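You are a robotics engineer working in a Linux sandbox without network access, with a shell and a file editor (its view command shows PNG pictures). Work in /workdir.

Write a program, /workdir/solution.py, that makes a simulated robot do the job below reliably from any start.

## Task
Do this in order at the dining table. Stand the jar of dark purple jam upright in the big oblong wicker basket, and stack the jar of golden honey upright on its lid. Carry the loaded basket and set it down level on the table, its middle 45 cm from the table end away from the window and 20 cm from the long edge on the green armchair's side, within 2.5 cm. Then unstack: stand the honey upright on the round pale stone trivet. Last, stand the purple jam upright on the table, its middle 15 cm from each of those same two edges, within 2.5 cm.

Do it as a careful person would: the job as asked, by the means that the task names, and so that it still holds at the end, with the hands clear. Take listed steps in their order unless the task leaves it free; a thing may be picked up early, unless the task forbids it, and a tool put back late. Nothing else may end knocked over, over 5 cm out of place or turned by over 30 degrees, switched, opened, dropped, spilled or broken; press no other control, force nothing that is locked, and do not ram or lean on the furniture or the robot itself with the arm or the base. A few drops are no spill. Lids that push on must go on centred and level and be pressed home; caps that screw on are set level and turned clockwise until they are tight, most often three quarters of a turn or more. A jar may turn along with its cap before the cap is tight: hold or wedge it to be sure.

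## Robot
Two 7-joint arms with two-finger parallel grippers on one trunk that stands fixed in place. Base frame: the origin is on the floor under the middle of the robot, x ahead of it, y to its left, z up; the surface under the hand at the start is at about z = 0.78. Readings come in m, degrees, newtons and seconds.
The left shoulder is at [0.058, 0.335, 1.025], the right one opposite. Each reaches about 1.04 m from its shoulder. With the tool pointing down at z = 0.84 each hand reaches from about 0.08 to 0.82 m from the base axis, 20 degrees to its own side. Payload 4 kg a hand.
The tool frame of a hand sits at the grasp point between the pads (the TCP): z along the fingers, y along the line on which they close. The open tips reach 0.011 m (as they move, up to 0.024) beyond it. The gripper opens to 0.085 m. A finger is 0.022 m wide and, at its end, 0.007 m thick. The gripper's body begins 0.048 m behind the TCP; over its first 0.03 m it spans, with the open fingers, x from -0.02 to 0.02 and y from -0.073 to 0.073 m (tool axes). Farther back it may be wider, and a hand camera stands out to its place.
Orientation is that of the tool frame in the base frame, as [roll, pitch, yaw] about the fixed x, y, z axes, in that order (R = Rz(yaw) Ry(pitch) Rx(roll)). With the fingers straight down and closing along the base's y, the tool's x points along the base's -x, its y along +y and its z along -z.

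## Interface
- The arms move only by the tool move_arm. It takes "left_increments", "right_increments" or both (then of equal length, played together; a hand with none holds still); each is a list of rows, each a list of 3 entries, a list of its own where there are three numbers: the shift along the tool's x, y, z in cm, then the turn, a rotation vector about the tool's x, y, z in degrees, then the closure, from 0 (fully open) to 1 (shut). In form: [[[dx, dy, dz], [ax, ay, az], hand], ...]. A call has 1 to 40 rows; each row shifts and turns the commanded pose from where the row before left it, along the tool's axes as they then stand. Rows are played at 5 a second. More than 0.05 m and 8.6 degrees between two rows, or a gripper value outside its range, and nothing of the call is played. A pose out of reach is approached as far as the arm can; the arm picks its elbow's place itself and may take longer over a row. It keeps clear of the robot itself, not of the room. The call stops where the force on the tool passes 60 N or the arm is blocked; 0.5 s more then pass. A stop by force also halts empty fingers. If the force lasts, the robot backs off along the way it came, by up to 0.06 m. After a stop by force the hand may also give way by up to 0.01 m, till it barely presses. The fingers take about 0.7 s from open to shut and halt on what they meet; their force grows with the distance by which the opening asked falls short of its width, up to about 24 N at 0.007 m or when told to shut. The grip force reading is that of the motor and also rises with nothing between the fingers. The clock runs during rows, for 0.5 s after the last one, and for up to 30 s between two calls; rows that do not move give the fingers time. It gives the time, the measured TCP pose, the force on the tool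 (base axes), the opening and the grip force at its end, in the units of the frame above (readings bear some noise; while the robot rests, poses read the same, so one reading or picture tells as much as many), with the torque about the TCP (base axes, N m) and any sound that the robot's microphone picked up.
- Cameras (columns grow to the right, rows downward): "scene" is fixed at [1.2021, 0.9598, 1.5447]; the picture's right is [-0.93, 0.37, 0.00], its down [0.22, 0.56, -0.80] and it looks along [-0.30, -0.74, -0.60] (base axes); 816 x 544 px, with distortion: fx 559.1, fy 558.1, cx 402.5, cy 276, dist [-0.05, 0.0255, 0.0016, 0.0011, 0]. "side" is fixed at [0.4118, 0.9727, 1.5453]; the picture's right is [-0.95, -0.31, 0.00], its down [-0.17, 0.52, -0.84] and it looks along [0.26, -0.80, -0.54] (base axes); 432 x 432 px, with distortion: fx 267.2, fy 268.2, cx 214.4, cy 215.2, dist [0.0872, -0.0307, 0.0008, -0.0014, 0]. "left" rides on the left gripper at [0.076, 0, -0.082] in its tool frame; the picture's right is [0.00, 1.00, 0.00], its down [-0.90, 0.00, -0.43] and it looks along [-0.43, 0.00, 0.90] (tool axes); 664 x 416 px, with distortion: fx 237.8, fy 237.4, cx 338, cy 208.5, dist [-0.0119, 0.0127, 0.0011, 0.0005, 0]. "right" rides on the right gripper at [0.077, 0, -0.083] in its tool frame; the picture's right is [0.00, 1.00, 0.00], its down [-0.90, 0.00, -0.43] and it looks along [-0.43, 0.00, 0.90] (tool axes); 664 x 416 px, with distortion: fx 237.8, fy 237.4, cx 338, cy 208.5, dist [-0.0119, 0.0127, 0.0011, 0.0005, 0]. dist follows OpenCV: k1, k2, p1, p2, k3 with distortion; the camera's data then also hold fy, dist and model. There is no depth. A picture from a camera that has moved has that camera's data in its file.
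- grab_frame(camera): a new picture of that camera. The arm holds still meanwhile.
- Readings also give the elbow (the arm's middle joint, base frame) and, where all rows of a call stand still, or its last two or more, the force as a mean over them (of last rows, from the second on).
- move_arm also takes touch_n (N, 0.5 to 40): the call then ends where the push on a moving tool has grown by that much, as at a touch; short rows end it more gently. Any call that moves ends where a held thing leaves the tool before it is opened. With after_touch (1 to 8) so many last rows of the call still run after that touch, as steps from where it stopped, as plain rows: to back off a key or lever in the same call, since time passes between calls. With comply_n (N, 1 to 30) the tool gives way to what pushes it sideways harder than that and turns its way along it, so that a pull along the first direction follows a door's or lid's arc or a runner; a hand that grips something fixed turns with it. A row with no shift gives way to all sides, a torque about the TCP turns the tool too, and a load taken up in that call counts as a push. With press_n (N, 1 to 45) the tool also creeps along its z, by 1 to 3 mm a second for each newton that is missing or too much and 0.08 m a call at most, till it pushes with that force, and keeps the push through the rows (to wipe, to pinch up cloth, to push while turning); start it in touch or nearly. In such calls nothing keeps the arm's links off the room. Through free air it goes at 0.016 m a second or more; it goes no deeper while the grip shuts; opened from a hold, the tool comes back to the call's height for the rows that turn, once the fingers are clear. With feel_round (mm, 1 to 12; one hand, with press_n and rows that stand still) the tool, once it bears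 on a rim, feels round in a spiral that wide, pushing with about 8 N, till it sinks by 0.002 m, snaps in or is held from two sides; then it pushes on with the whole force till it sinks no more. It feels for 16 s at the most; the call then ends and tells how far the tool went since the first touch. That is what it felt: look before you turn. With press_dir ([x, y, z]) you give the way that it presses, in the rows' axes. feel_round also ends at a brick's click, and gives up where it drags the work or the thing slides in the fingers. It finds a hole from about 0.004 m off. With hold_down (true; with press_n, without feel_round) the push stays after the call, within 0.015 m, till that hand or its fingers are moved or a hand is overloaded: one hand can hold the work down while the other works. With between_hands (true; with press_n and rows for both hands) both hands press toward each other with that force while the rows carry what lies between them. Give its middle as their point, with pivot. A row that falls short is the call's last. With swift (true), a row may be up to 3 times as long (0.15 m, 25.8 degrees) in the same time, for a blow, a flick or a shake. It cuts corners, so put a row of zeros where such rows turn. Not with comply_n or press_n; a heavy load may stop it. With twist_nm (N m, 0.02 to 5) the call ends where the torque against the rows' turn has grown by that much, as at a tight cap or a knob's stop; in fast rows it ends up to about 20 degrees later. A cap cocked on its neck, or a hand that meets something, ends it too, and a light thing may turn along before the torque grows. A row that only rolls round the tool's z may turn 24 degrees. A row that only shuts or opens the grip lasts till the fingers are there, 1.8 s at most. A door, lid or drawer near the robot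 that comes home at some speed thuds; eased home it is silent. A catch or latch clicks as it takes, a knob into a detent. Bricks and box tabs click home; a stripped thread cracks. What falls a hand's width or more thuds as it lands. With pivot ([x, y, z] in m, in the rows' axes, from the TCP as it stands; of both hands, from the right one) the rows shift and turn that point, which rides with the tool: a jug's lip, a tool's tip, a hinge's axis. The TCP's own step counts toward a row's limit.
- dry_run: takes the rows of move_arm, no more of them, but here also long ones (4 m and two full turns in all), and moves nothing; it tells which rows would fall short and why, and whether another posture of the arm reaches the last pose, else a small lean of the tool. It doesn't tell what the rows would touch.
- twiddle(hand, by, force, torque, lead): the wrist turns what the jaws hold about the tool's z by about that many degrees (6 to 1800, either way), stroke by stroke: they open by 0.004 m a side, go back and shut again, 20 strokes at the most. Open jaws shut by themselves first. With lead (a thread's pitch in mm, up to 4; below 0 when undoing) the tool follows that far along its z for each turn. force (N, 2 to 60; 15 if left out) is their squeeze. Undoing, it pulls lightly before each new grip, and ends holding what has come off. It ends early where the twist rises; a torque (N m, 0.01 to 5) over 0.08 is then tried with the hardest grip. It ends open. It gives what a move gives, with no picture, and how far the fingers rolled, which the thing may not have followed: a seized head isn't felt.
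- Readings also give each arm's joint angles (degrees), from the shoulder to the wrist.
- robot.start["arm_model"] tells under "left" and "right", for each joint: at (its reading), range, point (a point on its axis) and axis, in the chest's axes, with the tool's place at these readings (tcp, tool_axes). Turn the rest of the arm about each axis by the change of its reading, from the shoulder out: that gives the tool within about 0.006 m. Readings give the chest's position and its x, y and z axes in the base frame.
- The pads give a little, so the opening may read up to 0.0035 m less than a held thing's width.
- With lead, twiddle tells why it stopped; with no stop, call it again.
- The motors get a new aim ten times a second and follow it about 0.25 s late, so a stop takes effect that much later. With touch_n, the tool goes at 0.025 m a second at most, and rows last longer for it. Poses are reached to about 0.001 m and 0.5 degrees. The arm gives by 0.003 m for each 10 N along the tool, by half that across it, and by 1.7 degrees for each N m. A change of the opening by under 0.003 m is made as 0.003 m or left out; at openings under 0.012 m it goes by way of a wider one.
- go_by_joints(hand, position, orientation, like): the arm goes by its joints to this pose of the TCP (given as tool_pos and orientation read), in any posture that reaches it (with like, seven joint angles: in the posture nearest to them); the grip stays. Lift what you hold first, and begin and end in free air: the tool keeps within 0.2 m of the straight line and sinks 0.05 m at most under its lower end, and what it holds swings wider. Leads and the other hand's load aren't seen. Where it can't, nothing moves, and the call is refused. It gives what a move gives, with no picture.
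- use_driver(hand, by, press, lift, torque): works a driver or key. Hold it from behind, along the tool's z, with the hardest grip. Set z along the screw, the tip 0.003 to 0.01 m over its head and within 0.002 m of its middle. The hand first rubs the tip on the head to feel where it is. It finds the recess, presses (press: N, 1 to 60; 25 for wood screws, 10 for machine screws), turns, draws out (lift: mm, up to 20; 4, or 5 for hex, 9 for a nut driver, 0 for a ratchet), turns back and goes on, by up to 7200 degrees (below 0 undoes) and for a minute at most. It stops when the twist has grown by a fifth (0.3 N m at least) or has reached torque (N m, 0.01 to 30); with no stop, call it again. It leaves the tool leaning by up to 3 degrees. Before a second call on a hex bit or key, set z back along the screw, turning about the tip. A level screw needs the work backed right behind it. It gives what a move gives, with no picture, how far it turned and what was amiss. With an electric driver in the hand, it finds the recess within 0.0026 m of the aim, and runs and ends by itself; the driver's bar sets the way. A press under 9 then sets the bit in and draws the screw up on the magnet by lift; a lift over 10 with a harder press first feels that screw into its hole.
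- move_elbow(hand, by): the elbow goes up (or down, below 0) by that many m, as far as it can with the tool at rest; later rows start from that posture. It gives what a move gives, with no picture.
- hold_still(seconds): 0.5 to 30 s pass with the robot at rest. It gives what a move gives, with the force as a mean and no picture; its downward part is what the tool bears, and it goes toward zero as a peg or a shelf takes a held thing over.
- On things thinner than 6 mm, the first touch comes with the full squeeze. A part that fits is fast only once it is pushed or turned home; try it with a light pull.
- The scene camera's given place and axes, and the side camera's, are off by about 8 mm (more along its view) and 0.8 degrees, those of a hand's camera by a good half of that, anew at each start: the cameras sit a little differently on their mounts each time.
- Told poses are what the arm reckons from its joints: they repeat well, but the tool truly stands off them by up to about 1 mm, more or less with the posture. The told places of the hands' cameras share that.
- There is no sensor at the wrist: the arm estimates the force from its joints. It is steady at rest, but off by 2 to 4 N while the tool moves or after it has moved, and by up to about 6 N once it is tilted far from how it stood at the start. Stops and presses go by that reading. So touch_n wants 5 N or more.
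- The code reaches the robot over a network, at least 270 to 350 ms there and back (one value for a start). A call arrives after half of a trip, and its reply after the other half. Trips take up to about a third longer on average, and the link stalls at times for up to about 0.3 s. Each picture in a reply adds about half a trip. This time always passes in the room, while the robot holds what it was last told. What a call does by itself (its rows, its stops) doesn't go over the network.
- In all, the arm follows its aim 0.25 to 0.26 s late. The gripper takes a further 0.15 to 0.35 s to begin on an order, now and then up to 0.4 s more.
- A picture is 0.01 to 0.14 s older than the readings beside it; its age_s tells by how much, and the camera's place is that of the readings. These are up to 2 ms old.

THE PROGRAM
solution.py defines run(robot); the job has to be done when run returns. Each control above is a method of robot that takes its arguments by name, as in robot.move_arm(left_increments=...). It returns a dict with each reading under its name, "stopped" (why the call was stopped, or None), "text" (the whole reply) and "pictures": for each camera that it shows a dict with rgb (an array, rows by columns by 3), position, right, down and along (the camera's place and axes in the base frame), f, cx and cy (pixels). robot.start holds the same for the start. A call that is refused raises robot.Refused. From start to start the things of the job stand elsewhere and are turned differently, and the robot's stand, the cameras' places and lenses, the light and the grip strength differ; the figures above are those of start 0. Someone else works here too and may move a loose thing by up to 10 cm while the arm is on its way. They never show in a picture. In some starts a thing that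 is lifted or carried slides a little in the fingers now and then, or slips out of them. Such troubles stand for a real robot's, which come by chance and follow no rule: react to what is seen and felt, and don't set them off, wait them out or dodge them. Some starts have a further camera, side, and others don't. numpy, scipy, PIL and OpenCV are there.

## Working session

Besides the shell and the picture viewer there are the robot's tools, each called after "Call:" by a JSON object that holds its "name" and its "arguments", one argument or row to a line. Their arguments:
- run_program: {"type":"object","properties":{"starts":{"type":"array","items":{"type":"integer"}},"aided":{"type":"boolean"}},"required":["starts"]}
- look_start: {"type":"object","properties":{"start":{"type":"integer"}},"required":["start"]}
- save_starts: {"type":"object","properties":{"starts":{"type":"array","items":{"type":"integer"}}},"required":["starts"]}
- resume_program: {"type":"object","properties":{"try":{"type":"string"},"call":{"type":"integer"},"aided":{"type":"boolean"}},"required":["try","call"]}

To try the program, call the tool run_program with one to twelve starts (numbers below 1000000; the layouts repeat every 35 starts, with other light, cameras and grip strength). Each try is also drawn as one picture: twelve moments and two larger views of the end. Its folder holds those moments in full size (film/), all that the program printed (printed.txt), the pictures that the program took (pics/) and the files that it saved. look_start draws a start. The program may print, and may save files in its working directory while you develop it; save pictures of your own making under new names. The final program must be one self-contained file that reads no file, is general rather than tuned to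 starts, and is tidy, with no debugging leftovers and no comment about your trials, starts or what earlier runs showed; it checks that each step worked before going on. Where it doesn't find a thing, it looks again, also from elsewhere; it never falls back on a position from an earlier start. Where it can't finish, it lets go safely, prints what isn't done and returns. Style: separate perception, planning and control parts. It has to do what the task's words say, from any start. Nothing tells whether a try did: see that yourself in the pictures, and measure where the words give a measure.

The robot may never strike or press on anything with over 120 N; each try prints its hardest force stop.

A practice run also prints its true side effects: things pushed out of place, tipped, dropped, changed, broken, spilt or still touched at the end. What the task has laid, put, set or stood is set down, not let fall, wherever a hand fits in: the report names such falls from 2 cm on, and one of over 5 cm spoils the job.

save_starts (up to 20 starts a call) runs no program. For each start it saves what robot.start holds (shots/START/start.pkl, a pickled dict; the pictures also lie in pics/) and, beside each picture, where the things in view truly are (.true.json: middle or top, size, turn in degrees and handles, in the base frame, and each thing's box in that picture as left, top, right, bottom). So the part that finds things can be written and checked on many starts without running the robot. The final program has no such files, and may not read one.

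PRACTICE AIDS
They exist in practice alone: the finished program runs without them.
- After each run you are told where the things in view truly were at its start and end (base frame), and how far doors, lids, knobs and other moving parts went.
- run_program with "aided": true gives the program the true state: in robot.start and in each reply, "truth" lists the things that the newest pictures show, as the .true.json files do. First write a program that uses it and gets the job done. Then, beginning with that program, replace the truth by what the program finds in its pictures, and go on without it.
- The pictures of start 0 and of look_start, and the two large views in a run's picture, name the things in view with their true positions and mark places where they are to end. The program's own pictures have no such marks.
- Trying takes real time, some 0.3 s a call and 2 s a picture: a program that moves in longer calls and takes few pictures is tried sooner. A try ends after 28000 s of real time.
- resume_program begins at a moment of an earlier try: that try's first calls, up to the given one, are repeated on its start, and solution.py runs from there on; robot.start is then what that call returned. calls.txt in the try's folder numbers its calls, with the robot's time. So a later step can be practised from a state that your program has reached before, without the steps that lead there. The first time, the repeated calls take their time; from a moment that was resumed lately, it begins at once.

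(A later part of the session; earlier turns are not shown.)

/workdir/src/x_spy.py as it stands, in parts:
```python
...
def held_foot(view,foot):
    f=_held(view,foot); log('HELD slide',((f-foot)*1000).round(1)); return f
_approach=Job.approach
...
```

Call:
{"name": "run_program", "arguments": {
  "starts": [0,5,6,7,14,21,23,18],
  "aided": true
}}

```text
start 0: the program ran to its end; ended at 376 s after 159 calls; force stops 0; side effects: none; picture: runs/009_start0/film.png
truly, at the start (base frame, m): jar of plum jam middle [0.471, 0.195, 0.827], turned -76.0 degrees; wicker basket top [0.577, -0.108, 0.788], turned 180.0 degrees; jar of honey middle [0.676, 0.205, 0.827], turned 46.0 degrees; wicker basket middle [0.577, -0.108, 0.845], turned 180.0 degrees; dining table top [0.9, 0.13, 0.78], turned 180.0 degrees; round trivet middle [0.924, 0.049, 0.79], turned 132.0 degrees; remote control power key middle [0.52, -0.39, 0.801], slid to -0.0 (shut 0.0, open 0.003); remote control middle [0.45, -0.39, 0.789], turned -90.0 degrees
truly, at the end (base frame, m): jar of plum jam middle [0.381, 0.16, 0.827], turned -63.0 degrees; wicker basket top [0.679, 0.111, 0.788], turned -135.0 degrees; jar of honey middle [0.905, 0.006, 0.846], turned 71.0 degrees; wicker basket middle [0.679, 0.111, 0.845], turned -135.0 degrees; dining table top [0.9, 0.13, 0.78], turned 180.0 degrees; round trivet middle [0.924, 0.049, 0.79], turned 132.0 degrees; remote control power key middle [0.52, -0.39, 0.801], slid to -0.0 (shut 0.0, open 0.003); remote control middle [0.45, -0.39, 0.789], turned -90.0 degrees
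truly, parts that move: remote control power key slides from 0 (shut) to 3 (open) mm: -0 at the start, -0 to -0 on the way, -0 at the end
The job is done.
real time 708 cpu 28 robot time 374.9

start 5: the program ran to its end; ended at 371 s after 163 calls; force stops 0; side effects: none; picture: runs/009_start5/film.png
truly, at the start (base frame, m): jar of plum jam middle [0.531, 0.24, 0.827], turned -179.0 degrees; wicker basket top [0.441, -0.179, 0.788], turned 180.0 degrees; jar of honey middle [0.435, 0.017, 0.827], turned -46.0 degrees; wicker basket middle [0.441, -0.179, 0.845], turned 180.0 degrees; dining table top [0.85, 0.13, 0.78], turned 180.0 degrees; round trivet middle [0.914, 0.048, 0.79], turned 98.0 degrees; remote control power key middle [0.47, -0.39, 0.801], slid to -0.0 (shut 0.0, open 0.003); remote control middle [0.4, -0.39, 0.789], turned -90.0 degrees
truly, at the end (base frame, m): jar of plum jam middle [0.328, 0.155, 0.827], turned -173.0 degrees; wicker basket top [0.631, 0.11, 0.788], turned -143.0 degrees; jar of honey middle [0.884, 0.013, 0.846], turned -10.0 degrees; wicker basket middle [0.631, 0.11, 0.845], turned -143.0 degrees; dining table top [0.85, 0.13, 0.78], turned 180.0 degrees; round trivet middle [0.914, 0.048, 0.79], turned 98.0 degrees; remote control power key middle [0.47, -0.39, 0.801], slid to -0.0 (shut 0.0, open 0.003); remote control middle [0.4, -0.39, 0.789], turned -90.0 degrees
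truly, parts that move: remote control power key slides from 0 (shut) to 3 (open) mm: -0 at the start, -0 to -0 on the way, -0 at the end
The job is done.
real time 695 cpu 32 robot time 369.9

start 6: the program ran to its end; ended at 389 s after 158 calls; force stops 0; side effects: none; picture: runs/009_start6/film.png
truly, at the start (base frame, m): jar of plum jam middle [0.371, 0.212, 0.827], turned 162.0 degrees; wicker basket top [0.328, -0.217, 0.788], turned 180.0 degrees; jar of honey middle [0.659, 0.204, 0.827], turned 21.0 degrees; wicker basket middle [0.328, -0.217, 0.845], turned 180.0 degrees; dining table top [0.85, 0.13, 0.78], turned 180.0 degrees; round trivet middle [0.906, 0.084, 0.79], turned -98.0 degrees
truly, at the end (base frame, m): jar of plum jam middle [0.325, 0.156, 0.827], turned 67.0 degrees; wicker basket top [0.63, 0.108, 0.788], turned 113.0 degrees; jar of honey middle [0.898, 0.116, 0.846], turned -119.0 degrees; wicker basket middle [0.63, 0.108, 0.845], turned 113.0 degrees; dining table top [0.85, 0.13, 0.78], turned 180.0 degrees; round trivet middle [0.906, 0.084, 0.79], turned -98.0 degrees; remote control power key middle [0.47, -0.39, 0.801], slid to -0.0 (shut 0.0, open 0.003); remote control middle [0.4, -0.39, 0.789], turned -90.0 degrees
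truly, parts that move: remote control power key slides from 0 (shut) to 3 (open) mm: -0 at the start, -0 to -0 on the way, -0 at the end
The job is done.
real time 715 cpu 31 robot time 387.4

start 7: the program ran to its end; ended at 361 s after 158 calls; force stops 0; side effects: none; picture: runs/009_start7/film.png
truly, at the start (base frame, m): jar of plum jam middle [0.422, 0.094, 0.827], turned 48.0 degrees; wicker basket top [0.361, -0.113, 0.788], turned 180.0 degrees; jar of honey middle [0.586, 0.146, 0.827], turned -60.0 degrees; wicker basket middle [0.361, -0.113, 0.845], turned 180.0 degrees; dining table top [0.85, 0.18, 0.78], turned 180.0 degrees; round trivet middle [0.825, 0.012, 0.79], turned -89.0 degrees; remote control power key middle [0.47, -0.34, 0.801], slid to -0.0 (shut 0.0, open 0.003); remote control middle [0.4, -0.34, 0.789], turned -90.0 degrees
truly, at the end (base frame, m): jar of plum jam middle [0.33, 0.207, 0.827], turned 67.0 degrees; wicker basket top [0.63, 0.157, 0.788], turned -135.0 degrees; jar of honey middle [0.824, 0.012, 0.846], turned -72.0 degrees; wicker basket middle [0.63, 0.157, 0.845], turned -135.0 degrees; dining table top [0.85, 0.18, 0.78], turned 180.0 degrees; round trivet middle [0.825, 0.012, 0.79], turned -89.0 degrees; remote control power key middle [0.47, -0.34, 0.801], slid to -0.0 (shut 0.0, open 0.003); remote control middle [0.4, -0.34, 0.789], turned -90.0 degrees
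truly, parts that move: remote control power key slides from 0 (shut) to 3 (open) mm: -0 at the start, -0 to -0 on the way, -0 at the end
The job is done.
real time 672 cpu 28 robot time 359.8

start 14: the program ran to its end; ended at 394 s after 172 calls; force stops 0; side effects: none; picture: runs/009_start14/film.png
truly, at the start (base frame, m): jar of plum jam middle [0.496, 0.24, 0.827], turned -96.0 degrees; wicker basket top [0.494, -0.181, 0.788], turned 180.0 degrees; jar of honey middle [0.687, 0.244, 0.827], turned -133.0 degrees; wicker basket middle [0.494, -0.181, 0.845], turned 180.0 degrees; dining table top [0.9, 0.13, 0.78], turned 180.0 degrees; round trivet middle [0.948, 0.047, 0.79], turned -35.0 degrees
truly, at the end (base frame, m): jar of plum jam middle [0.38, 0.161, 0.827], turned -105.0 degrees; wicker basket top [0.681, 0.111, 0.788], turned -143.0 degrees; jar of honey middle [0.916, 0.016, 0.846], turned -126.0 degrees; wicker basket middle [0.681, 0.111, 0.845], turned -143.0 degrees; dining table top [0.9, 0.13, 0.78], turned 180.0 degrees; round trivet middle [0.948, 0.047, 0.79], turned -35.0 degrees; remote control middle [0.45, -0.39, 0.789], turned -90.0 degrees
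truly, parts that move: remote control power key slides from 0 (shut) to 3 (open) mm: -0 at the start, -0 to -0 on the way, -0 at the end
re-approach honey
DRY right hand would fall short: row 7, 8, 9 (row 7: the arm would meet the other arm; short by 0.023 m and 2.0 degrees; another posture of the arm reaches the last pose)
re-approach basket
The job is done.
real time 742 cpu 33 robot time 393.0

start 21: the program ran to its end; ended at 383 s after 160 calls; force stops 0; side effects: none; picture: runs/009_start21/film.png
truly, at the start (base frame, m): jar of plum jam middle [0.332, 0.042, 0.827], turned 8.0 degrees; wicker basket top [0.324, -0.162, 0.788], turned 180.0 degrees; jar of honey middle [0.508, 0.312, 0.827], turned -132.0 degrees; wicker basket middle [0.324, -0.162, 0.845], turned 180.0 degrees; dining table top [0.85, 0.18, 0.78], turned 180.0 degrees; round trivet middle [0.809, 0.084, 0.79], turned -36.0 degrees; remote control power key middle [0.47, -0.34, 0.801], slid to -0.0 (shut 0.0, open 0.003); remote control middle [0.4, -0.34, 0.789], turned -90.0 degrees
truly, at the end (base frame, m): jar of plum jam middle [0.328, 0.21, 0.827], turned 57.0 degrees; wicker basket top [0.619, 0.165, 0.788], turned -113.0 degrees; jar of honey middle [0.793, 0.086, 0.846], turned -141.0 degrees; wicker basket middle [0.619, 0.165, 0.845], turned -113.0 degrees; dining table top [0.85, 0.18, 0.78], turned 180.0 degrees; round trivet middle [0.809, 0.084, 0.79], turned -36.0 degrees; remote control power key middle [0.47, -0.34, 0.801], slid to -0.0 (shut 0.0, open 0.003); remote control middle [0.4, -0.34, 0.789], turned -90.0 degrees
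truly, parts that move: remote control power key slides from 0 (shut) to 3 (open) mm: -0 at the start, -0 to -0 on the way, -0 at the end
The job is done.
real time 743 cpu 27 robot time 381.4

start 23: the program ran to its end; ended at 415 s after 167 calls; force stops 0; side effects: none; picture: runs/009_start23/film.png
truly, at the start (base frame, m): jar of plum jam middle [0.454, 0.282, 0.827], turned 87.0 degrees; wicker basket top [0.53, -0.12, 0.788], turned 180.0 degrees; jar of honey middle [0.467, 0.083, 0.827], turned 90.0 degrees; wicker basket middle [0.53, -0.12, 0.845], turned 180.0 degrees; dining table top [0.9, 0.18, 0.78], turned 180.0 degrees; round trivet middle [0.96, 0.108, 0.79], turned -109.0 degrees; remote control power key middle [0.52, -0.34, 0.801], slid to -0.0 (shut 0.0, open 0.003); remote control middle [0.45, -0.34, 0.789], turned -90.0 degrees
truly, at the end (base frame, m): jar of plum jam middle [0.382, 0.208, 0.827], turned -12.0 degrees; wicker basket top [0.674, 0.155, 0.788], turned 113.0 degrees; jar of honey middle [0.936, 0.148, 0.846], turned -31.0 degrees; wicker basket middle [0.674, 0.155, 0.845], turned 113.0 degrees; dining table top [0.9, 0.18, 0.78], turned 180.0 degrees; round trivet middle [0.96, 0.108, 0.79], turned -109.0 degrees; remote control power key middle [0.52, -0.34, 0.801], slid to -0.0 (shut 0.0, open 0.003); remote control middle [0.45, -0.34, 0.789], turned -90.0 degrees
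truly, parts that move: remote control power key slides from 0 (shut) to 3 (open) mm: -0 at the start, -0 to -0 on the way, -0 at the end
re-approach honey
The job is done.
real time 784 cpu 30 robot time 413.2

start 18: the program ran to its end; ended at 475 s after 201 calls; force stops 0; side effects: none; picture: runs/009_start18/film.png
truly, at the start (base frame, m): jar of plum jam middle [0.451, 0.272, 0.827], turned -112.0 degrees; wicker basket top [0.46, -0.091, 0.788], turned 180.0 degrees; jar of honey middle [0.562, 0.104, 0.827], turned 38.0 degrees; wicker basket middle [0.46, -0.091, 0.845], turned 180.0 degrees; dining table top [0.9, 0.18, 0.78], turned 180.0 degrees; round trivet middle [0.902, 0.061, 0.79], turned 100.0 degrees; remote control power key middle [0.52, -0.34, 0.801], slid to -0.0 (shut 0.0, open 0.003); remote control middle [0.45, -0.34, 0.789], turned -90.0 degrees
truly, at the end (base frame, m): jar of plum jam middle [0.383, 0.209, 0.827], turned -111.0 degrees; wicker basket top [0.682, 0.159, 0.788], turned -135.0 degrees; jar of honey middle [0.867, 0.026, 0.846], turned 97.0 degrees; wicker basket middle [0.682, 0.159, 0.845], turned -135.0 degrees; dining table top [0.9, 0.18, 0.78], turned 180.0 degrees; round trivet middle [0.902, 0.061, 0.79], turned 100.0 degrees; remote control power key middle [0.52, -0.34, 0.801], slid to -0.0 (shut 0.0, open 0.003); remote control middle [0.45, -0.34, 0.789], turned -90.0 degrees
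truly, parts that move: remote control power key slides from 0 (shut) to 3 (open) mm: -0 at the start, -0 to -0 on the way, -0 at the end
DRY right hand would fall short: row 9 (row 9: the arm would meet the other arm; short by 0.04 m and 0.0 degrees; no clear posture reaches the last pose from here; it does with the tool turned by [11.0, 11.0, 2.0] degrees about the base axes)
re-approach basket
DRY right hand would fall short: row 8, 9 (row 8: the arm would meet the other arm; short by 0.008 m and 1.0 degrees; no clear posture reaches the last pose from here; it does with the tool turned by [15.0, 0.0, 1.0] degrees about the base axes)
re-approach basket
Setback: the jam met something on its way down
The job is done.
real time 857 cpu 41 robot time 473.7
```

```bash
cd /workdir/runs; grep -n -B14 -A16 "SETBACK" 009_start18/trace.txt | cut -c1-250; for s in 0 5 6 7 14 18 21 23; do grep -h "SURVEY" 009_start$s/trace.txt | sed 's/\[[-0-9. ]*\] err//g' | cut -c1-220; done
```

```text
226-  #141 320.0 move r n7 t12 [0.661, 0.1421, 0.9064] [179.9, -30.2, 38.7] F [0.9, -1.9, -0.2] M [0.38, 0.12, 0.08] g 0.0848 J [37, 50, -1, 64, 1, 37, 0]  
227-  #142 look right ['approach']
228-REFIND jam [0.6815 0.1588 0.835 ] err [ 0.5 -0.2  0. ]
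229-  #143 324.1 move r n12 t12 [0.681, 0.1584, 0.8572] [179.9, -30.1, 38.7] F [1.1, -2.3, 1.0] M [0.44, 0.38, 0.18] g 0.0848 J [38, 56, -1, 59, 1, 35, 0]  
230-  #144 look right ['approach']
231-REFIND jam [0.6813 0.1592 0.835 ] err [0.3 0.2 0. ]
232-  #145 326.0 move r n2 t12 [0.6813, 0.159, 0.8585] [179.9, -30.1, 38.7] F [1.1, -1.5, 1.3] M [0.39, 0.36, 0.09] g 0.0848 J [38, 56, -1, 58, 1, 35, 0]  
233-  #146 328.3 move r n2 t [0.681, 0.1596, 0.8587] [-180.0, -30.2, 38.8] F [-1.8, -0.1, 2.7] M [0.26, 0.13, 0.07] g 0.0672 J [37, 56, -1, 58, 1, 35, 0]  
234-      T jam [0.682, 0.159, 0.835, -110.0, 0]
235-  #147 330.4 move r n8 t [0.6812, 0.1588, 0.9762] [179.8, -30.0, 38.9] F [0.9, -1.0, 0.2] M [0.38, 0.21, 0.08] g 0.0256 J [37, 51, -2, 48, 1, 51, 0] stopped in row 6 (right hand): the held thing left the tool; the commanded pose is now the 
236-      T jam [0.682, 0.157, 0.835, -109.0, 0]
237-  #148 331.6 move r n2 t [0.6811, 0.1586, 1.006] [179.8, -30.0, 38.9] F [0.7, -1.8, -1.5] M [0.5, 0.15, -0.03] g 0.0 J [38, 50, -2, 44, 1, 56, 0]  
238-  #149 332.9 move r n2 t [0.6807, 0.1598, 1.004] [179.8, -30.0, 38.9] F [1.9, -2.0, -0.9] M [0.4, 0.28, 0.06] g 0.0 J [38, 50, -2, 44, 1, 56, 0]  
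239-  #150 338.4 move r n27 t12 [0.6808, 0.1598, 0.9073] [179.8, -30.5, 38.8] F [2.0, -2.4, 1.6] M [0.46, 0.46, 0.33] g 0.0 J [37, 53, -2, 56, 2, 40, 0] stopped in row 23 (right hand): the force on the tool changed by as much as was asked; the 
240:SETBACK Traceback (most recent call last):
241-  File "solution.py", line 1035, in follow
242-    self.play(paths)
243-    ~~~~~~~~~^^^^^^^
244-  File "solution.py", line 1031, in play
245-    return self.settle(reading, {hand: np.array(path[-1]) for hand, path in paths.items()})
246-           ~~~~~~~~~~~^^^^^^^^^^^^^^^^^^^^^^^^^^^^^^^^^^^^^^^^^^^^^^^^^^^^^^^^^^^^^^^^^^^^^
247-  File "solution.py", line 1021, in settle
248-    raise Setback(stopped)
249-<run_path>.Setback: stopped in row 6 (right hand): the held thing left the tool; the commanded pose is now the measured one
250-
251-During handling of the above exception, another exception occurred:
252-
253-Traceback (most recent call last):
254-  File "solution.py", line 1284, in work
255-    self.move_jar(thing, support)
256-    ~~~~~~~~~~~~~^^^^^^^^^^^^^^^^
SURVEY 8 [0.231 0.309] 0.0 jam  [0.7 0.3 0. ] | honey  [ 0.7 -0.7  0. ] | basket  [-0.2 -1.2] yaw -0.0 err -0.0 | trivet  [ 0.7 -1.6]
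SURVEY 6 [0.231 0.309] 0.0 jam  [2.8 0.1 0. ] | honey  [ 0.8 -0.9  0. ] | basket  [ 0.9 -0.8] yaw 45.2 err 0.2 | trivet  [ 0.7 -2.4]
SURVEY 6 [0.231 0.309] 0.0 jam  [ 0.2 -0.   0. ] | honey  [ 0.4 -0.1  0. ] | basket  [ 0.8 -1.1] yaw 45.2 err 0.2 | trivet  [ 1.7 -1.7]
SURVEY 8 [0.181 0.308] 0.0 jam  [ 0.1 -1.7  0. ] | honey  [-0.5 -2.1  0. ] | basket  [-1.3 -1.4] yaw 0.3 err 0.3 | trivet  [ 1.2 -4. ]
SURVEY 6 [0.181 0.308] 0.0 jam  [ 2.1 -3.3  0. ] | honey  [ 0.1 -2.3  0. ] | basket  [ 0.9 -1.8] yaw 37.2 err 0.2 | trivet  [ 1.5 -4.2]
SURVEY 6 [0.181 0.308] 0.0 jam  [ 0.2 -0.8  0. ] | honey  [ 1.1 -2.6  0. ] | basket  [ 1.  -1.7] yaw 37.1 err 0.1 | trivet  [ 2.5 -4.2]
SURVEY 8 [0.1787 0.3078] 0.25 jam  [-0. -0.  0.] | honey  [-0.5 -0.2  0. ] | basket  [-1.6 -0.1] yaw -0.3 err -0.3 | trivet  [-2.5  0.1]
SURVEY 6 [0.1787 0.3078] 0.25 jam  [-0.2 -0.3  0. ] | honey  [-0.2 -0.3  0. ] | basket  [-0.8  0.5] yaw -67.2 err -0.2 | trivet  [-1.7 -0.9]
SURVEY 6 [0.1787 0.3078] 0.25 jam  [ 0.2 -0.   0. ] | honey  [ 1.6 -0.8  0. ] | basket  [-0.7  0.5] yaw -67.2 err -0.2 | trivet  [-1.7 -0.9]
SURVEY 8 [0.181 0.357] 0.0 jam  [ 0.4 -1.5  0. ] | honey  [ 0.4 -1.7  0. ] | basket  [-1.6 -1.1] yaw -0.0 err -0.0 | trivet  [-1.5 -1.3]
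SURVEY 6 [0.181 0.357] 0.0 jam  [ 1.4 -1.7  0. ] | honey  [-0.6 -1.7  0. ] | basket  [ 0.6 -2.1] yaw 45.2 err 0.2 | trivet  [-1.  -1.3]
SURVEY 6 [0.181 0.357] 0.0 jam  [ 0.8 -1.6  0. ] | honey  [ 1. -1.  0.] | basket  [ 0.5 -2.2] yaw 45.2 err 0.2 | trivet  [-0.9 -1.2]
SURVEY 8 [0.231 0.309] 0.0 jam  [-0.6  0.7  0. ] | honey  [-1.2  0.7  0. ] | basket  [-0.9 -0.8] yaw 0.2 err 0.2 | trivet  [-0.6  0. ]
SURVEY 6 [0.231 0.309] 0.0 jam  [1.5 1.1 0. ] | honey  [0.5 0.1 0. ] | basket  [-0.6 -0.1] yaw 37.7 err 0.7 | trivet  [ 0.2 -1.1]
SURVEY 6 [0.231 0.309] 0.0 jam  [-0.5  0.3  0. ] | honey  [-0.3  1.   0. ] | basket  [-0.4 -0.1] yaw 37.6 err 0.6 | trivet  [ 0.8 -0.8]
SURVEY 8 [0.231 0.36 ] 0.0 jam  [0.7 0.4 0. ] | honey  [ 0.2 -0.   0. ] | basket  [-1.1  0.4] yaw 0.1 err 0.1 | trivet  [-2.3 -0.4]
SURVEY 6 [0.231 0.36 ] 0.0 jam  [-0.3  0.5  0. ] | honey  [-0.3 -0.5  0. ] | basket  [1.2 0.3] yaw 45.2 err 0.2 | trivet  [-1.8 -1. ]
SURVEY 6 [0.231 0.36 ] 0.0 jam  [ 0.5 -0.3  0. ] | honey  [ 0.7 -0.2  0. ] | basket  [ 1.6 -0.1] yaw 45.1 err 0.1 | trivet  [-1.7 -1.7]
SURVEY 6 [0.231 0.36 ] 0.0 jam  [0.5 0.6 0. ] | honey  [ 0.7 -0.   0. ] | basket  [1.6 0. ] yaw 45.1 err 0.1 | trivet  [-1.5 -1.7]
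SURVEY 8 [0.179 0.36 ] 0.0 jam  [-1.  -0.2  0. ] | honey  [-1.   0.7  0. ] | basket  [-2.2 -0.7] yaw 0.1 err 0.1 | trivet  [-1.8  0.6]
SURVEY 6 [0.179 0.36 ] 0.0 jam  [0.1 0.7 0. ] | honey  [-0.9  0.7  0. ] | basket  [-0.4  0.7] yaw 67.8 err 0.8 | trivet  [-1.7 -1.2]
SURVEY 6 [0.179 0.36 ] 0.0 jam  [-0.8  0.   0. ] | honey  [0.  0.9 0. ] | basket  [-0.3  0.7] yaw 67.9 err 0.9 | trivet  [-1.9 -0.9]
SURVEY 8 [0.232 0.358] 0.0 jam  [ 1.2 -1.   0. ] | honey  [ 0.7 -0.9  0. ] | basket  [-1.9 -2.5] yaw -0.3 err -0.3 | trivet  [ 1.9 -0.7]
SURVEY 6 [0.232 0.358] 0.0 jam  [ 0.5 -1.8  0. ] | honey  [ 0.5 -1.8  0. ] | basket  [-0.7 -0.8] yaw -68.1 err -1.1 | trivet  [ 0.9 -0.6]
SURVEY 6 [0.232 0.358] 0.0 jam  [ 1.  -1.1  0. ] | honey  [ 7.3 -3.5  0. ] | basket  [-0.5 -0.4] yaw -68.2 err -1.2 | trivet  [2.1 0.2]
```

View /workdir/runs/009_start14/film.png

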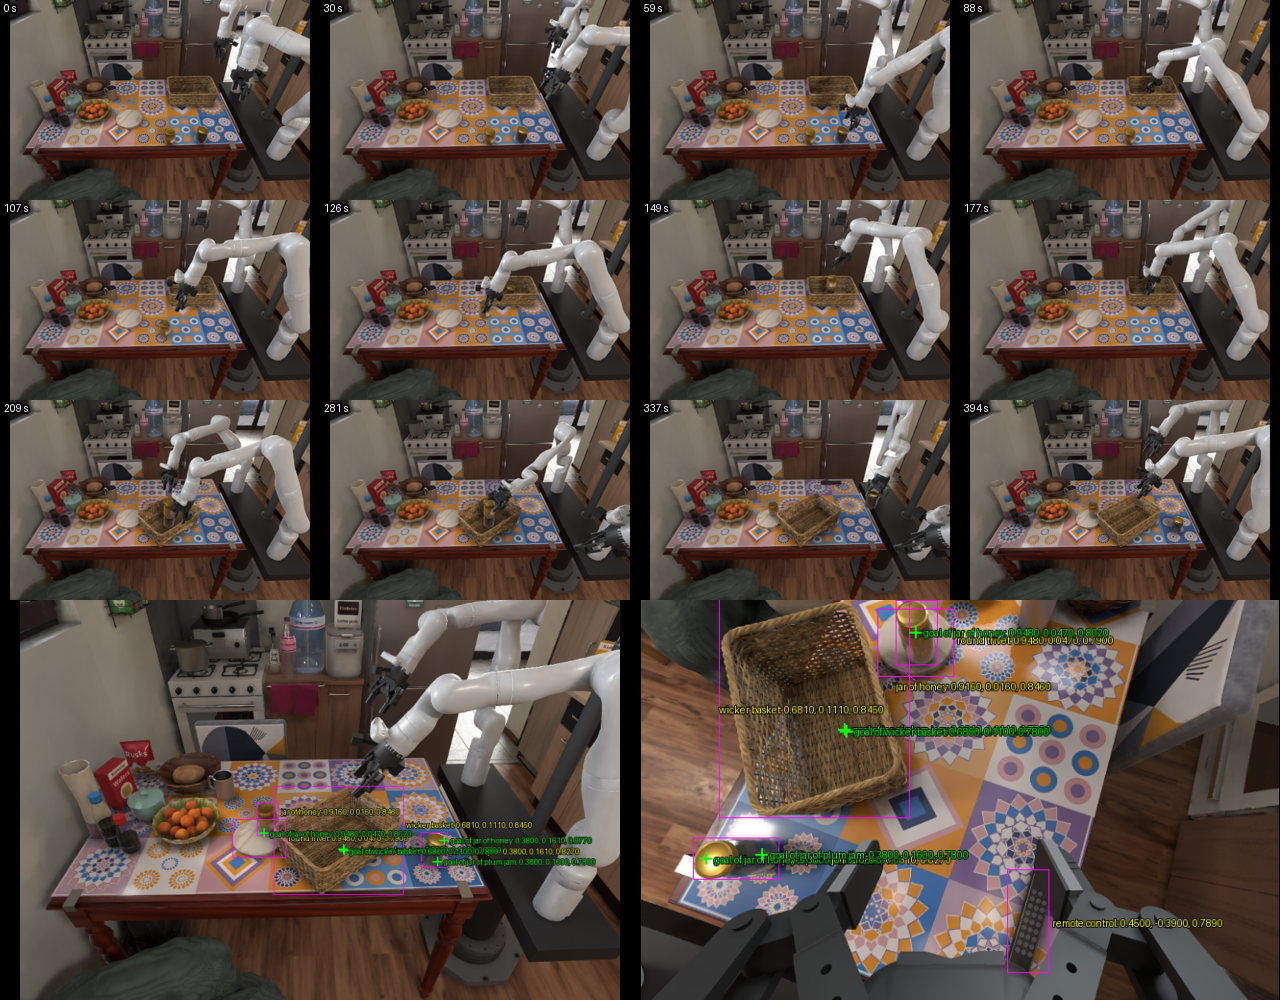

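```bash
cd /workdir/runs; grep -n -m1 -A42 "PLAN JarPlan.*honey" 009_start14/trace.txt | cut -c1-200;  grep -n -m1 -A32 "PLAN JarPlan.*honey" 009_start23/trace.txt | cut -c1-200; grep -h HELD 009*/trace.txt | awk '{printf "%s ", $0} END {print ""}' | sed 's/HELD slide//g'
```

```text
57:PLAN JarPlan(cost=np.float64(0.0), jar='honey', hand='left', pick=array([ 0.6858,  0.2447,  0.85  , -7.5619, 20.    ,  0.    ]), place=array([  0.4938,  -0.1808,   0.952 , -49.8017,  20.    ,   0. 
58-  #38 96.4 move l n5 t [0.4794, -0.1636, 1.08] [180.0, -15.0, -49.7] F [-1.3, -0.7, -1.8] M [-0.11, 0.03, -0.06] g 0.0851 J [44, 38, -13, 49, 9, 79, -4]  
59-  #39 99.2 go_b l n0 t [0.6569, 0.2491, 1.0801] [179.9, -19.8, -7.5] F [-0.7, -1.1, -0.1] M [0.19, 0.09, 0.14] g 0.0851 J [6, 26, -2, 70, 1, 64, -1]  
60-  #40 100.5 move l n2 t [0.657, 0.2484, 1.0797] [179.9, -19.8, -7.6] F [-0.7, -1.1, -0.1] M [0.17, 0.09, 0.16] g 0.0851 J [6, 26, -2, 70, 1, 64, -1]  
61-  #42 look left ['approach']
62-REFIND honey [0.6873 0.2445 0.827 ] err [0.3 0.5 0. ]
63-  #43 103.6 move l n6 t [0.6582, 0.2479, 0.9292] [179.9, -19.8, -7.6] F [1.0, -0.5, 0.2] M [0.12, 0.37, -0.06] g 0.0851 J [6, 33, -2, 88, 2, 40, -1]  
64-      T honey [0.709, 0.191, 0.827, -133.0, 0]
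65-      T honey [0.713, 0.18, 0.827, -133.0, 0]
66-  #44 look left ['approach']
67-REFIND honey [0.7133 0.1796 0.827 ] err [ 0.3 -0.4  0. ]
68-  #45 106.6 move l n6 t [0.6585, 0.2481, 1.0811] [179.9, -19.9, -7.6] F [-0.1, -0.2, -1.4] M [0.1, 0.02, -0.12] g 0.0851 J [6, 26, -2, 69, 1, 65, -1]  
69-PLAN JarPlan(cost=np.float64(0.0), jar='honey', hand='left', pick=array([  0.7133,   0.1796,   0.85  , -12.8154,  20.    ,   0.    ]), place=array([  0.4938,  -0.1808,   0.952 , -49.8017,  20.    ,
70-  #46 108.2 go_b l n0 t [0.6851, 0.1855, 1.0801] [179.9, -20.1, -12.7] F [0.6, 0.2, 0.5] M [-0.07, 0.35, -0.04] g 0.0851 J [12, 32, -1, 60, 0, 68, 0]  
71-  #47 109.5 move l n2 t [0.6851, 0.1858, 1.08] [179.9, -20.1, -12.7] F [0.7, 0.2, 0.4] M [-0.07, 0.35, -0.04] g 0.0851 J [12, 32, -1, 61, 0, 68, 0]  
72-  #49 look left ['approach']
73-REFIND honey [0.7136 0.1806 0.827 ] err [0.6 0.6 0. ]
74-  #50 112.6 move l n6 t [0.685, 0.187, 0.9302] [179.9, -20.1, -12.7] F [-1.2, -0.5, 0.5] M [0.22, 0.03, -0.02] g 0.0851 J [12, 37, -1, 80, 1, 43, -1]  
75-  #51 look left ['approach']
76-REFIND honey [0.7132 0.1801 0.827 ] err [0.2 0.1 0. ]
77-  #52 115.5 move l n7 t12 [0.6953, 0.1844, 0.9018] [179.9, -20.1, -12.7] F [-2.5, -0.1, 1.1] M [0.01, 0.07, -0.02] g 0.0851 J [12, 40, -1, 79, 1, 41, -1]  
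78-  #53 look left ['approach']
79-REFIND honey [0.7128 0.1803 0.827 ] err [-0.2  0.3  0. ]
80-  #54 119.3 move l n11 t12 [0.7129, 0.1804, 0.8495] [179.9, -20.1, -12.7] F [-1.5, 1.3, 0.7] M [-0.12, 0.02, -0.14] g 0.0851 J [12, 46, -1, 78, 1, 36, -1]  
81-  #55 look left ['approach']
82-REFIND honey [0.712  0.1804 0.827 ] err [-1.   0.4  0. ]
83-  #56 121.2 move l n2 t12 [0.7114, 0.1801, 0.8504] [179.9, -20.1, -12.7] F [-0.6, 1.4, 0.3] M [-0.14, 0.17, -0.45] g 0.0851 J [12, 46, -1, 78, 1, 36, -1]  
84-  #57 123.4 move l n2 t [0.7115, 0.1802, 0.8505] [179.9, -20.1, -12.7] F [-1.1, 0.6, 0.3] M [-0.03, 0.07, -0.3] g 0.0673 J [12, 46, -1, 78, 1, 36, -1]  
85-      T honey [0.714, 0.18, 0.827, -133.0, 0]
86-  #58 125.8 move l n8 t [0.7118, 0.1799, 1.0048] [179.9, -20.1, -12.7] F [0.3, -1.3, -6.4] M [0.2, 0.29, -0.2] g 0.0673 J [12, 37, -1, 65, 1, 58, -1]  
87-      T honey [0.714, 0.18, 0.981, -133.0, 0]
88-  #59 130.8 move l n21 t [0.4405, -0.1176, 1.0045] [179.9, -20.1, -49.8] F [-0.1, 0.1, -5.2] M [0.03, 0.32, -0.17] g 0.0673 J [41, 27, -12, 83, 8, 50, -6]  
89-      T honey [0.442, -0.119, 0.981, -170.0, 0]
90-  #60 look left ['aim_jar']
91-HELD slide [ 0.3 -0.9  1.7]
92-REFIND jam [ 0.4947 -0.1815  0.835 ] err [-0.3  0.5  0. ]
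93-  #61 132.9 move l n2 t [0.4408, -0.1175, 1.0248] [179.9, -20.1, -49.8] F [-1.7, -0.6, -4.9] M [0.05, 0.11, -0.06] g 0.0673 J [41, 26, -13, 81, 8, 54, -5]  
94-      T honey [0.442, -0.119, 1.001, -170.0, 0]
95-  #62 134.9 move l n5 t [0.4935, -0.1811, 1.0043] [179.9, -20.1, -49.8] F [-0.5, -0.8, -5.0] M [0.06, 0.27, 0.0] g 0.0673 J [44, 38, -12, 64, 9, 59, -5]  
96-      T honey [0.495, -0.182, 0.981, -170.0, 0]
97-  #63 137.6 move l n9 t12 [0.4943, -0.1805, 0.9621] [179.9, -20.1, -49.8] F [-0.9, 0.0, -4.4] M [0.04, 0.16, 0.15] g 0.0673 J [44, 40, -11, 69, 10, 52, -6]  
98-      T honey [0.496, -0.182, 0.939, -170.0, 0]
99-  #64 140.2 move l n12 t6 [0.4955, -0.1806, 0.9524] [179.9, -20.2, -49.8] F [-2.5, -0.1, -1.3] M [0.03, -0.1, 0.1] g 0.0673 J [44, 40, -11, 70, 10, 50, -6] stopped in row 9 (left hand): the force o
56:PLAN JarPlan(cost=np.float64(0.019398061539965), jar='honey', hand='left', pick=array([  0.4677,   0.0821,   0.85  , -41.894 ,  15.    ,   0.    ]), place=array([  0.5294,  -0.1227,   0.952 , -44.3
57-  #37 92.2 move l n5 t [0.5118, -0.1081, 1.0799] [179.9, -15.0, -44.5] F [-0.3, 0.9, -0.7] M [-0.16, -0.03, 0.09] g 0.0851 J [36, 35, -17, 55, 11, 76, -6]  
58-  #38 94.8 go_b l n0 t [0.4509, 0.0971, 1.0806] [179.7, -15.1, -42.0] F [-0.2, -0.4, -0.6] M [0.09, -0.11, 0.15] g 0.0851 J [25, 9, -3, 92, -4, 64, 15]  
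59-  #39 96.1 move l n2 t [0.4511, 0.0966, 1.0804] [179.7, -15.0, -42.0] F [-0.2, -0.4, -0.5] M [0.06, -0.13, 0.15] g 0.0851 J [26, 10, -3, 92, -4, 64, 15]  
60-  #41 look left ['approach']
61-REFIND honey [0.4681 0.082  0.827 ] err [ 1.1 -1.   0. ]
62-  #42 99.5 move l n6 t [0.4516, 0.0971, 0.9311] [179.7, -15.0, -42.0] F [-0.1, 0.4, -0.3] M [0.05, -0.19, 0.21] g 0.0851 J [25, 18, -4, 110, -4, 37, 16]  
63-      T honey [0.449, 0.125, 0.827, 91.0, 0]
64-      T honey [0.441, 0.143, 0.827, 91.0, 0]
65-  #43 look left ['approach']
66-REFIND honey [0.443  0.1393 0.827 ] err [ 2.  -3.7  0. ]
67-  #44 102.3 move l n6 t [0.4516, 0.0971, 1.0813] [179.8, -15.1, -42.0] F [-0.3, -0.4, -0.4] M [0.02, -0.12, 0.08] g 0.0851 J [24, 10, -4, 92, -3, 64, 15]  
68-PLAN JarPlan(cost=np.float64(0.00021949273295495677), jar='honey', hand='right', pick=array([ 0.443 ,  0.1393,  0.85  , 51.2043, 20.    ,  0.    ]), place=array([ 0.5294, -0.1227,  0.952 , 24.4214,
69-  #45 108.0 go_b l n0 t [0.3997, 0.5799, 1.18] [-180.0, -35.0, -59.9] F [-0.1, 0.8, -0.6] M [-0.23, -0.05, 0.17] g 0.0851 J [-72, 24, -23, 63, -24, 105, 105]  
70-  #46 114.5 go_b r n0 t [0.4245, 0.1169, 1.0806] [179.8, -20.1, 51.4] F [2.2, 0.9, -1.1] M [0.01, 0.48, 0.02] g 0.0851 J [50, 22, -1, 76, 0, 62, 0]  
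71-  #47 115.8 move r n2 t [0.4248, 0.1166, 1.0802] [179.8, -20.1, 51.3] F [2.4, 1.1, -1.2] M [-0.02, 0.51, 0.02] g 0.0851 J [50, 22, -1, 76, 0, 62, 0]  
72-  #49 look right ['approach']
73-REFIND honey [0.4411 0.143  0.827 ] err [ 0.1 -0.   0. ]
74-  #50 119.1 move r n6 t [0.4228, 0.1203, 0.9294] [179.8, -20.1, 51.3] F [1.4, 0.1, -0.4] M [-0.01, 0.33, 0.24] g 0.0851 J [50, 30, -1, 93, 1, 37, -1]  
75-  #51 look right ['approach']
76-REFIND honey [0.4409 0.1426 0.827 ] err [-0.1 -0.4  0. ]
77-  #52 122.0 move r n6 t12 [0.429, 0.1288, 0.9023] [179.8, -20.1, 51.4] F [1.2, -0.1, -0.9] M [0.19, 0.23, 0.15] g 0.0851 J [51, 33, 0, 93, 0, 34, 0]  
78-  #53 look right ['approach']
79-REFIND honey [0.4413 0.1429 0.827 ] err [ 0.3 -0.1  0. ]
80-  #54 126.1 move r n12 t12 [0.4417, 0.1417, 0.8501] [179.8, -20.1, 51.4] F [1.9, -0.4, -0.9] M [0.15, 0.49, 0.2] g 0.0851 J [51, 39, 0, 92, 0, 28, 0]  
81-  #55 look right ['approach']
82-REFIND honey [0.441  0.1428 0.827 ] err [-0.  -0.2  0. ]
83-  #56 128.1 move r n2 t12 [0.4413, 0.1431, 0.8505] [179.8, -20.1, 51.4] F [1.2, -0.9, -1.2] M [0.13, 0.25, 0.04] g 0.0851 J [51, 39, 0, 92, 0, 28, 0]  
84-  #57 130.5 move r n2 t [0.4411, 0.1433, 0.8506] [179.8, -20.1, 51.4] F [1.5, 0.3, -1.5] M [0.13, 0.37, -0.11] g 0.0661 J [51, 39, 0, 92, 0, 28, 0]  
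85-  #58 133.1 move r n8 t [0.4416, 0.1434, 1.0046] [179.9, -20.1, 51.4] F [0.6, 0.1, -6.2] M [-0.1, 0.4, -0.1] g 0.0661 J [50, 29, -1, 79, 1, 52, 0]  
86-      T honey [0.442, 0.143, 0.981, 91.0, 0]
87-  #59 137.1 move r n16 t [0.4541, -0.1571, 1.0048] [-180.0, -19.8, 24.7] F [1.2, -0.8, -7.9] M [0.01, 0.3, 0.04] g 0.0661 J [31, 6, 8, 112, -2, 42, 4]  
88-      T honey [0.454, -0.157, 0.981, 64.0, 0]
 [-0.1 -0.4 -0.5]  [-0.6  1.  -0.1]  [-0.   0.3 -0.7]  [ 1.2 -0.7 -0.5]  [-0.6 -1.   2.9]  [ 0.3 -0.9  1.7]  [-0.1 -0.8 -0.3]  [ 2.4 -1.   0.4]  [-0.2 -0.7 -1. ]  [ 1.9 -2.9  2.5]  [ 0.4 -0.4  0.5]  [-0.  -0.4 -1.6]  [-0.2 -1.8  1.3]  [-0.3  0.7  0.5]  [ 0.7  0.4 -0.2]  [ 1.7 -0.1  2.2]  [-0.8  0.7 -1. ]  [ 0.7 -0.8  2.8]  [-1.8 -2.2 -0.3]  [-0.7  0.6 -0.1]  [-1.1 -0.7 -2.9]  [-0.1 -1.5  0.4]  [-1.3 -0.4 -0.2]  [ 3.   2.4 -0.8]  [-0.4 -1.  -3.7]  [-0.7 -0.2  0.3]  [-0.1 -1.6 -1.3]  [ 2.7  1.  -2.9]  [ 0.1 -2.1  0.6]  [-0.1 -0.5 -0.7]  [-0.2 -1.   1.2]  [ 1.5  0.4 -1.2] 
```

```bash
cd /workdir/runs; grep -A40 "PLAN CarryPlan" 009_start21/trace.txt | tail -22 | cut -c1-220; grep -A75 "PLAN CarryPlan" 009_start21/trace.txt | tail -35 | cut -c1-220
```

```text
  #74 166.2 move l n12 t12 [0.4944, -0.2228, 0.8908] [173.1, -29.6, -86.3] F [-1.5, -1.1, 1.9] M [0.56, -0.15, 0.03] g 0.0504 J [32, 53, -20, 64, -13, 49, 53]  
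  #74 166.2 move r n12 t12 [0.1486, -0.1028, 0.8901] [174.2, 9.9, 89.0] F [1.4, -0.7, -0.2] M [0.17, 0.19, -0.03] g 0.0504 J [59, 13, -22, 128, 16, 50, -3]  
  #75 look left ['approach']
  #76 look right ['approach']
REFIND basket [ 0.3218 -0.1627] err [-2.2 -0.7] yaw 0.1 err 0.1
  #77 169.1 move l n2 t12 [0.4936, -0.2221, 0.8895] [173.1, -29.7, -86.3] F [-0.2, -1.9, 3.0] M [0.69, -0.08, -0.13] g 0.0504 J [32, 52, -20, 64, -13, 49, 53]  
  #77 169.1 move r n2 t12 [0.1502, -0.1031, 0.8894] [174.2, 9.9, 89.0] F [0.8, -0.1, 0.3] M [0.1, 0.12, -0.17] g 0.0504 J [59, 14, -22, 128, 16, 50, -3]  
  #78 171.2 move l n2 t [0.4962, -0.2215, 0.8896] [173.0, -29.7, -86.3] F [3.8, -3.3, 1.8] M [0.58, 0.07, -0.29] g 0.0081 J [31, 53, -20, 64, -13, 49, 54]  
  #78 171.2 move r n2 t [0.1499, -0.103, 0.8895] [173.8, 9.9, 88.9] F [-0.1, -0.1, 0.3] M [0.14, 0.07, -0.13] g 0.0081 J [60, 14, -22, 128, 16, 50, -4]  
      T jam [0.323, -0.163, 0.835, -12.0, 0]
      T basket [0.323, -0.162, 0.845, 180.0, 0]
  #79 173.8 move l n8 t [0.4953, -0.221, 0.9242] [172.5, -29.2, -85.9] F [1.5, -4.7, -4.6] M [0.83, -0.14, -0.17] g 0.0081 J [32, 51, -20, 61, -12, 54, 51]  
  #79 173.8 move r n8 t [0.1487, -0.1032, 0.9276] [174.2, 9.8, 89.0] F [-4.0, 0.1, -9.0] M [0.21, -0.02, 0.02] g 0.0081 J [58, 8, -23, 124, 12, 57, 1]  
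      T jam [0.322, -0.162, 0.871, -12.0, 1]
      T honey [0.323, -0.163, 0.965, 158.0, 1]
      T basket [0.322, -0.162, 0.881, -180.0, 1]
  #80 182.7 move l n40 t [0.7259, 0.309, 0.9289] [173.1, -29.3, -18.6] F [0.7, 1.3, -2.8] M [0.13, 0.04, 0.21] g 0.0081 J [-10, 39, -5, 80, -24, 39, 43]  
  #80 182.7 move r n40 t [0.4862, 0.0323, 0.9271] [173.8, 9.6, 156.7] F [-4.2, -5.0, -6.6] M [0.85, -0.41, 0.1] g 0.0081 J [28, 36, -26, 84, 26, 56, 95]  
      T jam [0.606, 0.17, 0.873, 56.0, 0]
      T honey [0.607, 0.171, 0.967, -134.0, 0]
      T basket [0.606, 0.171, 0.883, -112.0, 0]
  #81 185.5 move l n9 t6 [0.7263, 0.3087, 0.9032] [173.0, -29.3, -18.8] F [1.8, -0.9, -4.2] M [0.27, 0.48, 0.07] g 0.0081 J [-10, 41, -6, 82, -26, 36, 46]  
  #81 185.5 move r n9 t6 [0.4851, 0.0333, 0.903] [173.9, 9.6, 156.5] F [-0.8, -3.3, -8.4] M [0.4, -0.02, -0.08] g 0.0081 J [29, 37, -25, 86, 28, 53, 93]  
      T jam [0.606, 0.171, 0.848, 55.0, 0]
      T honey [0.607, 0.171, 0.942, -134.0, 0]
      T basket [0.605, 0.171, 0.858, -112.0, 0]
  #82 187.8 move l n7 t12 [0.739, 0.3035, 0.9031] [172.9, -29.3, -18.8] F [1.4, 0.5, -3.8] M [0.27, 0.1, 0.2] g 0.0081 J [-9, 43, -5, 79, -25, 37, 44]  
  #82 187.8 move r n7 t12 [0.4975, 0.0281, 0.9033] [174.0, 9.6, 156.5] F [-4.9, -4.4, -7.3] M [0.49, -0.28, 0.0] g 0.0081 J [28, 38, -25, 85, 28, 54, 95]  
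      T jam [0.619, 0.165, 0.848, 55.0, 0]
      T honey [0.619, 0.166, 0.942, -134.0, 0]
      T basket [0.618, 0.166, 0.858, -112.0, 0]
  #83 190.7 move l n33 t6 [0.7393, 0.3031, 0.8898] [172.9, -29.3, -18.8] F [-0.7, 1.8, 2.1] M [0.24, 0.41, 0.07] g 0.0081 J [-9, 44, -6, 80, -26, 36, 45] stopped in row 10 (left hand): the force on the tool changed by as
  #83 190.7 move r n33 t6 [0.4975, 0.0279, 0.8896] [173.9, 9.6, 156.4] F [-2.3, -3.3, -1.6] M [0.39, 0.27, 0.06] g 0.0081 J [28, 39, -24, 86, 28, 52, 94] stopped in row 10 (left hand): the force on the tool changed by as
      T jam [0.619, 0.165, 0.835, 55.0, 0]
      T honey [0.619, 0.166, 0.929, -134.0, 0]
      T basket [0.618, 0.166, 0.845, -112.0, 0]
  #84 192.3 move l n26 t6 [0.7394, 0.3029, 0.8898] [172.9, -29.4, -18.8] F [-0.5, 1.7, 1.6] M [0.19, 0.28, 0.08] g 0.0081 J [-9, 44, -6, 80, -26, 35, 45] stopped in row 4 (left hand): the force on the tool changed by as 
      T honey [0.619, 0.165, 0.929, -134.0, 0]
      T basket [0.618, 0.165, 0.845, -112.0, 0]
  #85 193.8 move r n26 t6 [0.4976, 0.0275, 0.8896] [173.8, 9.6, 156.4] F [-1.6, -1.3, -4.2] M [0.17, 0.04, -0.1] g 0.0081 J [28, 39, -24, 86, 28, 52, 94] stopped in row 3 (right hand): the force on the tool changed by as
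      T honey [0.62, 0.165, 0.929, -134.0, 0]
      T basket [0.618, 0.165, 0.845, -113.0, 0]
  #86 195.8 move l n2 t [0.7398, 0.3028, 0.89] [172.9, -29.4, -18.9] F [-1.1, -0.4, 6.1] M [0.22, 0.33, 0.05] g 0.0495 J [-9, 44, -6, 80, -26, 36, 45]  
  #86 195.8 move r n2 t [0.4983, 0.0277, 0.8895] [173.9, 9.5, 156.4] F [0.1, -1.1, 0.7] M [0.24, 0.0, -0.08] g 0.0504 J [28, 39, -24, 86, 28, 52, 94]  
      T basket [0.619, 0.165, 0.845, -113.0, 0]
  #87 197.8 move l n5 t [0.7035, 0.3261, 0.9633] [172.9, -29.4, -18.8] F [-1.3, -1.2, 4.4] M [0.25, 0.17, 0.08] g 0.0495 J [-12, 35, -5, 82, -25, 43, 44]  
  #87 197.8 move r n5 t [0.4811, 0.0255, 0.9732] [173.8, 9.6, 156.4] F [0.9, -0.8, -3.6] M [0.11, -0.07, 0.02] g 0.0504 J [27, 32, -28, 81, 25, 63, 97]  
  #88 199.5 move l n4 t [0.7044, 0.325, 1.0805] [172.9, -29.4, -18.9] F [-1.6, -1.4, 2.8] M [0.23, 0.21, 0.06] g 0.0495 J [-11, 30, -3, 68, -21, 61, 36]  
  #88 199.5 move r n4 t [0.4815, 0.0251, 1.0794] [173.9, 9.5, 156.4] F [0.1, -1.6, -1.4] M [0.34, -0.07, -0.09] g 0.0504 J [27, 29, -29, 66, 22, 80, 102]  
  #89 201.4 move l n2 t [0.7045, 0.3251, 1.0801] [172.9, -29.4, -18.9] F [-1.7, -1.5, 2.9] M [0.24, 0.19, 0.07] g 0.0852 J [-11, 30, -3, 68, -21, 60, 36]  
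  #89 201.4 move r n2 t [0.4813, 0.0248, 1.0795] [173.9, 9.6, 156.4] F [0.2, -1.6, -0.9] M [0.35, -0.03, 0.0] g 0.0852 J [27, 29, -29, 66, 22, 80, 102]  
  #90 205.2 go_b r n0 t [0.4495, -0.3346, 1.1943] [179.8, -25.0, 90.1] F [1.0, 0.6, -1.6] M [-0.02, 0.13, -0.01] g 0.0852 J [-33, 15, -19, 68, -20, 103, 100]  
  #91 210.8 go_b l n0 t [0.2999, 0.3939, 1.1435] [-179.9, -24.8, -89.9] F [1.4, -2.3, 4.6] M [0.83, 0.24, -0.24] g 0.0852 J [-27, -1, 12, 95, -19, 102, 128]  
  #92 look left ['survey']
  #93 look right ['survey']
  #94 220.7 go_b r n0 t [0.2776, -0.1498, 1.2011] [-180.0, -15.3, -0.1] F [2.0, -1.8, -1.7] M [0.38, 0.18, -0.03] g 0.0852 J [48, -11, -4, 90, 11, 92, -50]  
  #95 229.2 go_b l n0 t [0.4264, 0.2395, 1.1432] [179.9, -25.1, 0.0] F [0.1, 0.5, 2.2] M [-0.12, 0.25, -0.21] g 0.0852 J [13, -8, -6, 102, 8, 63, -22]  
```

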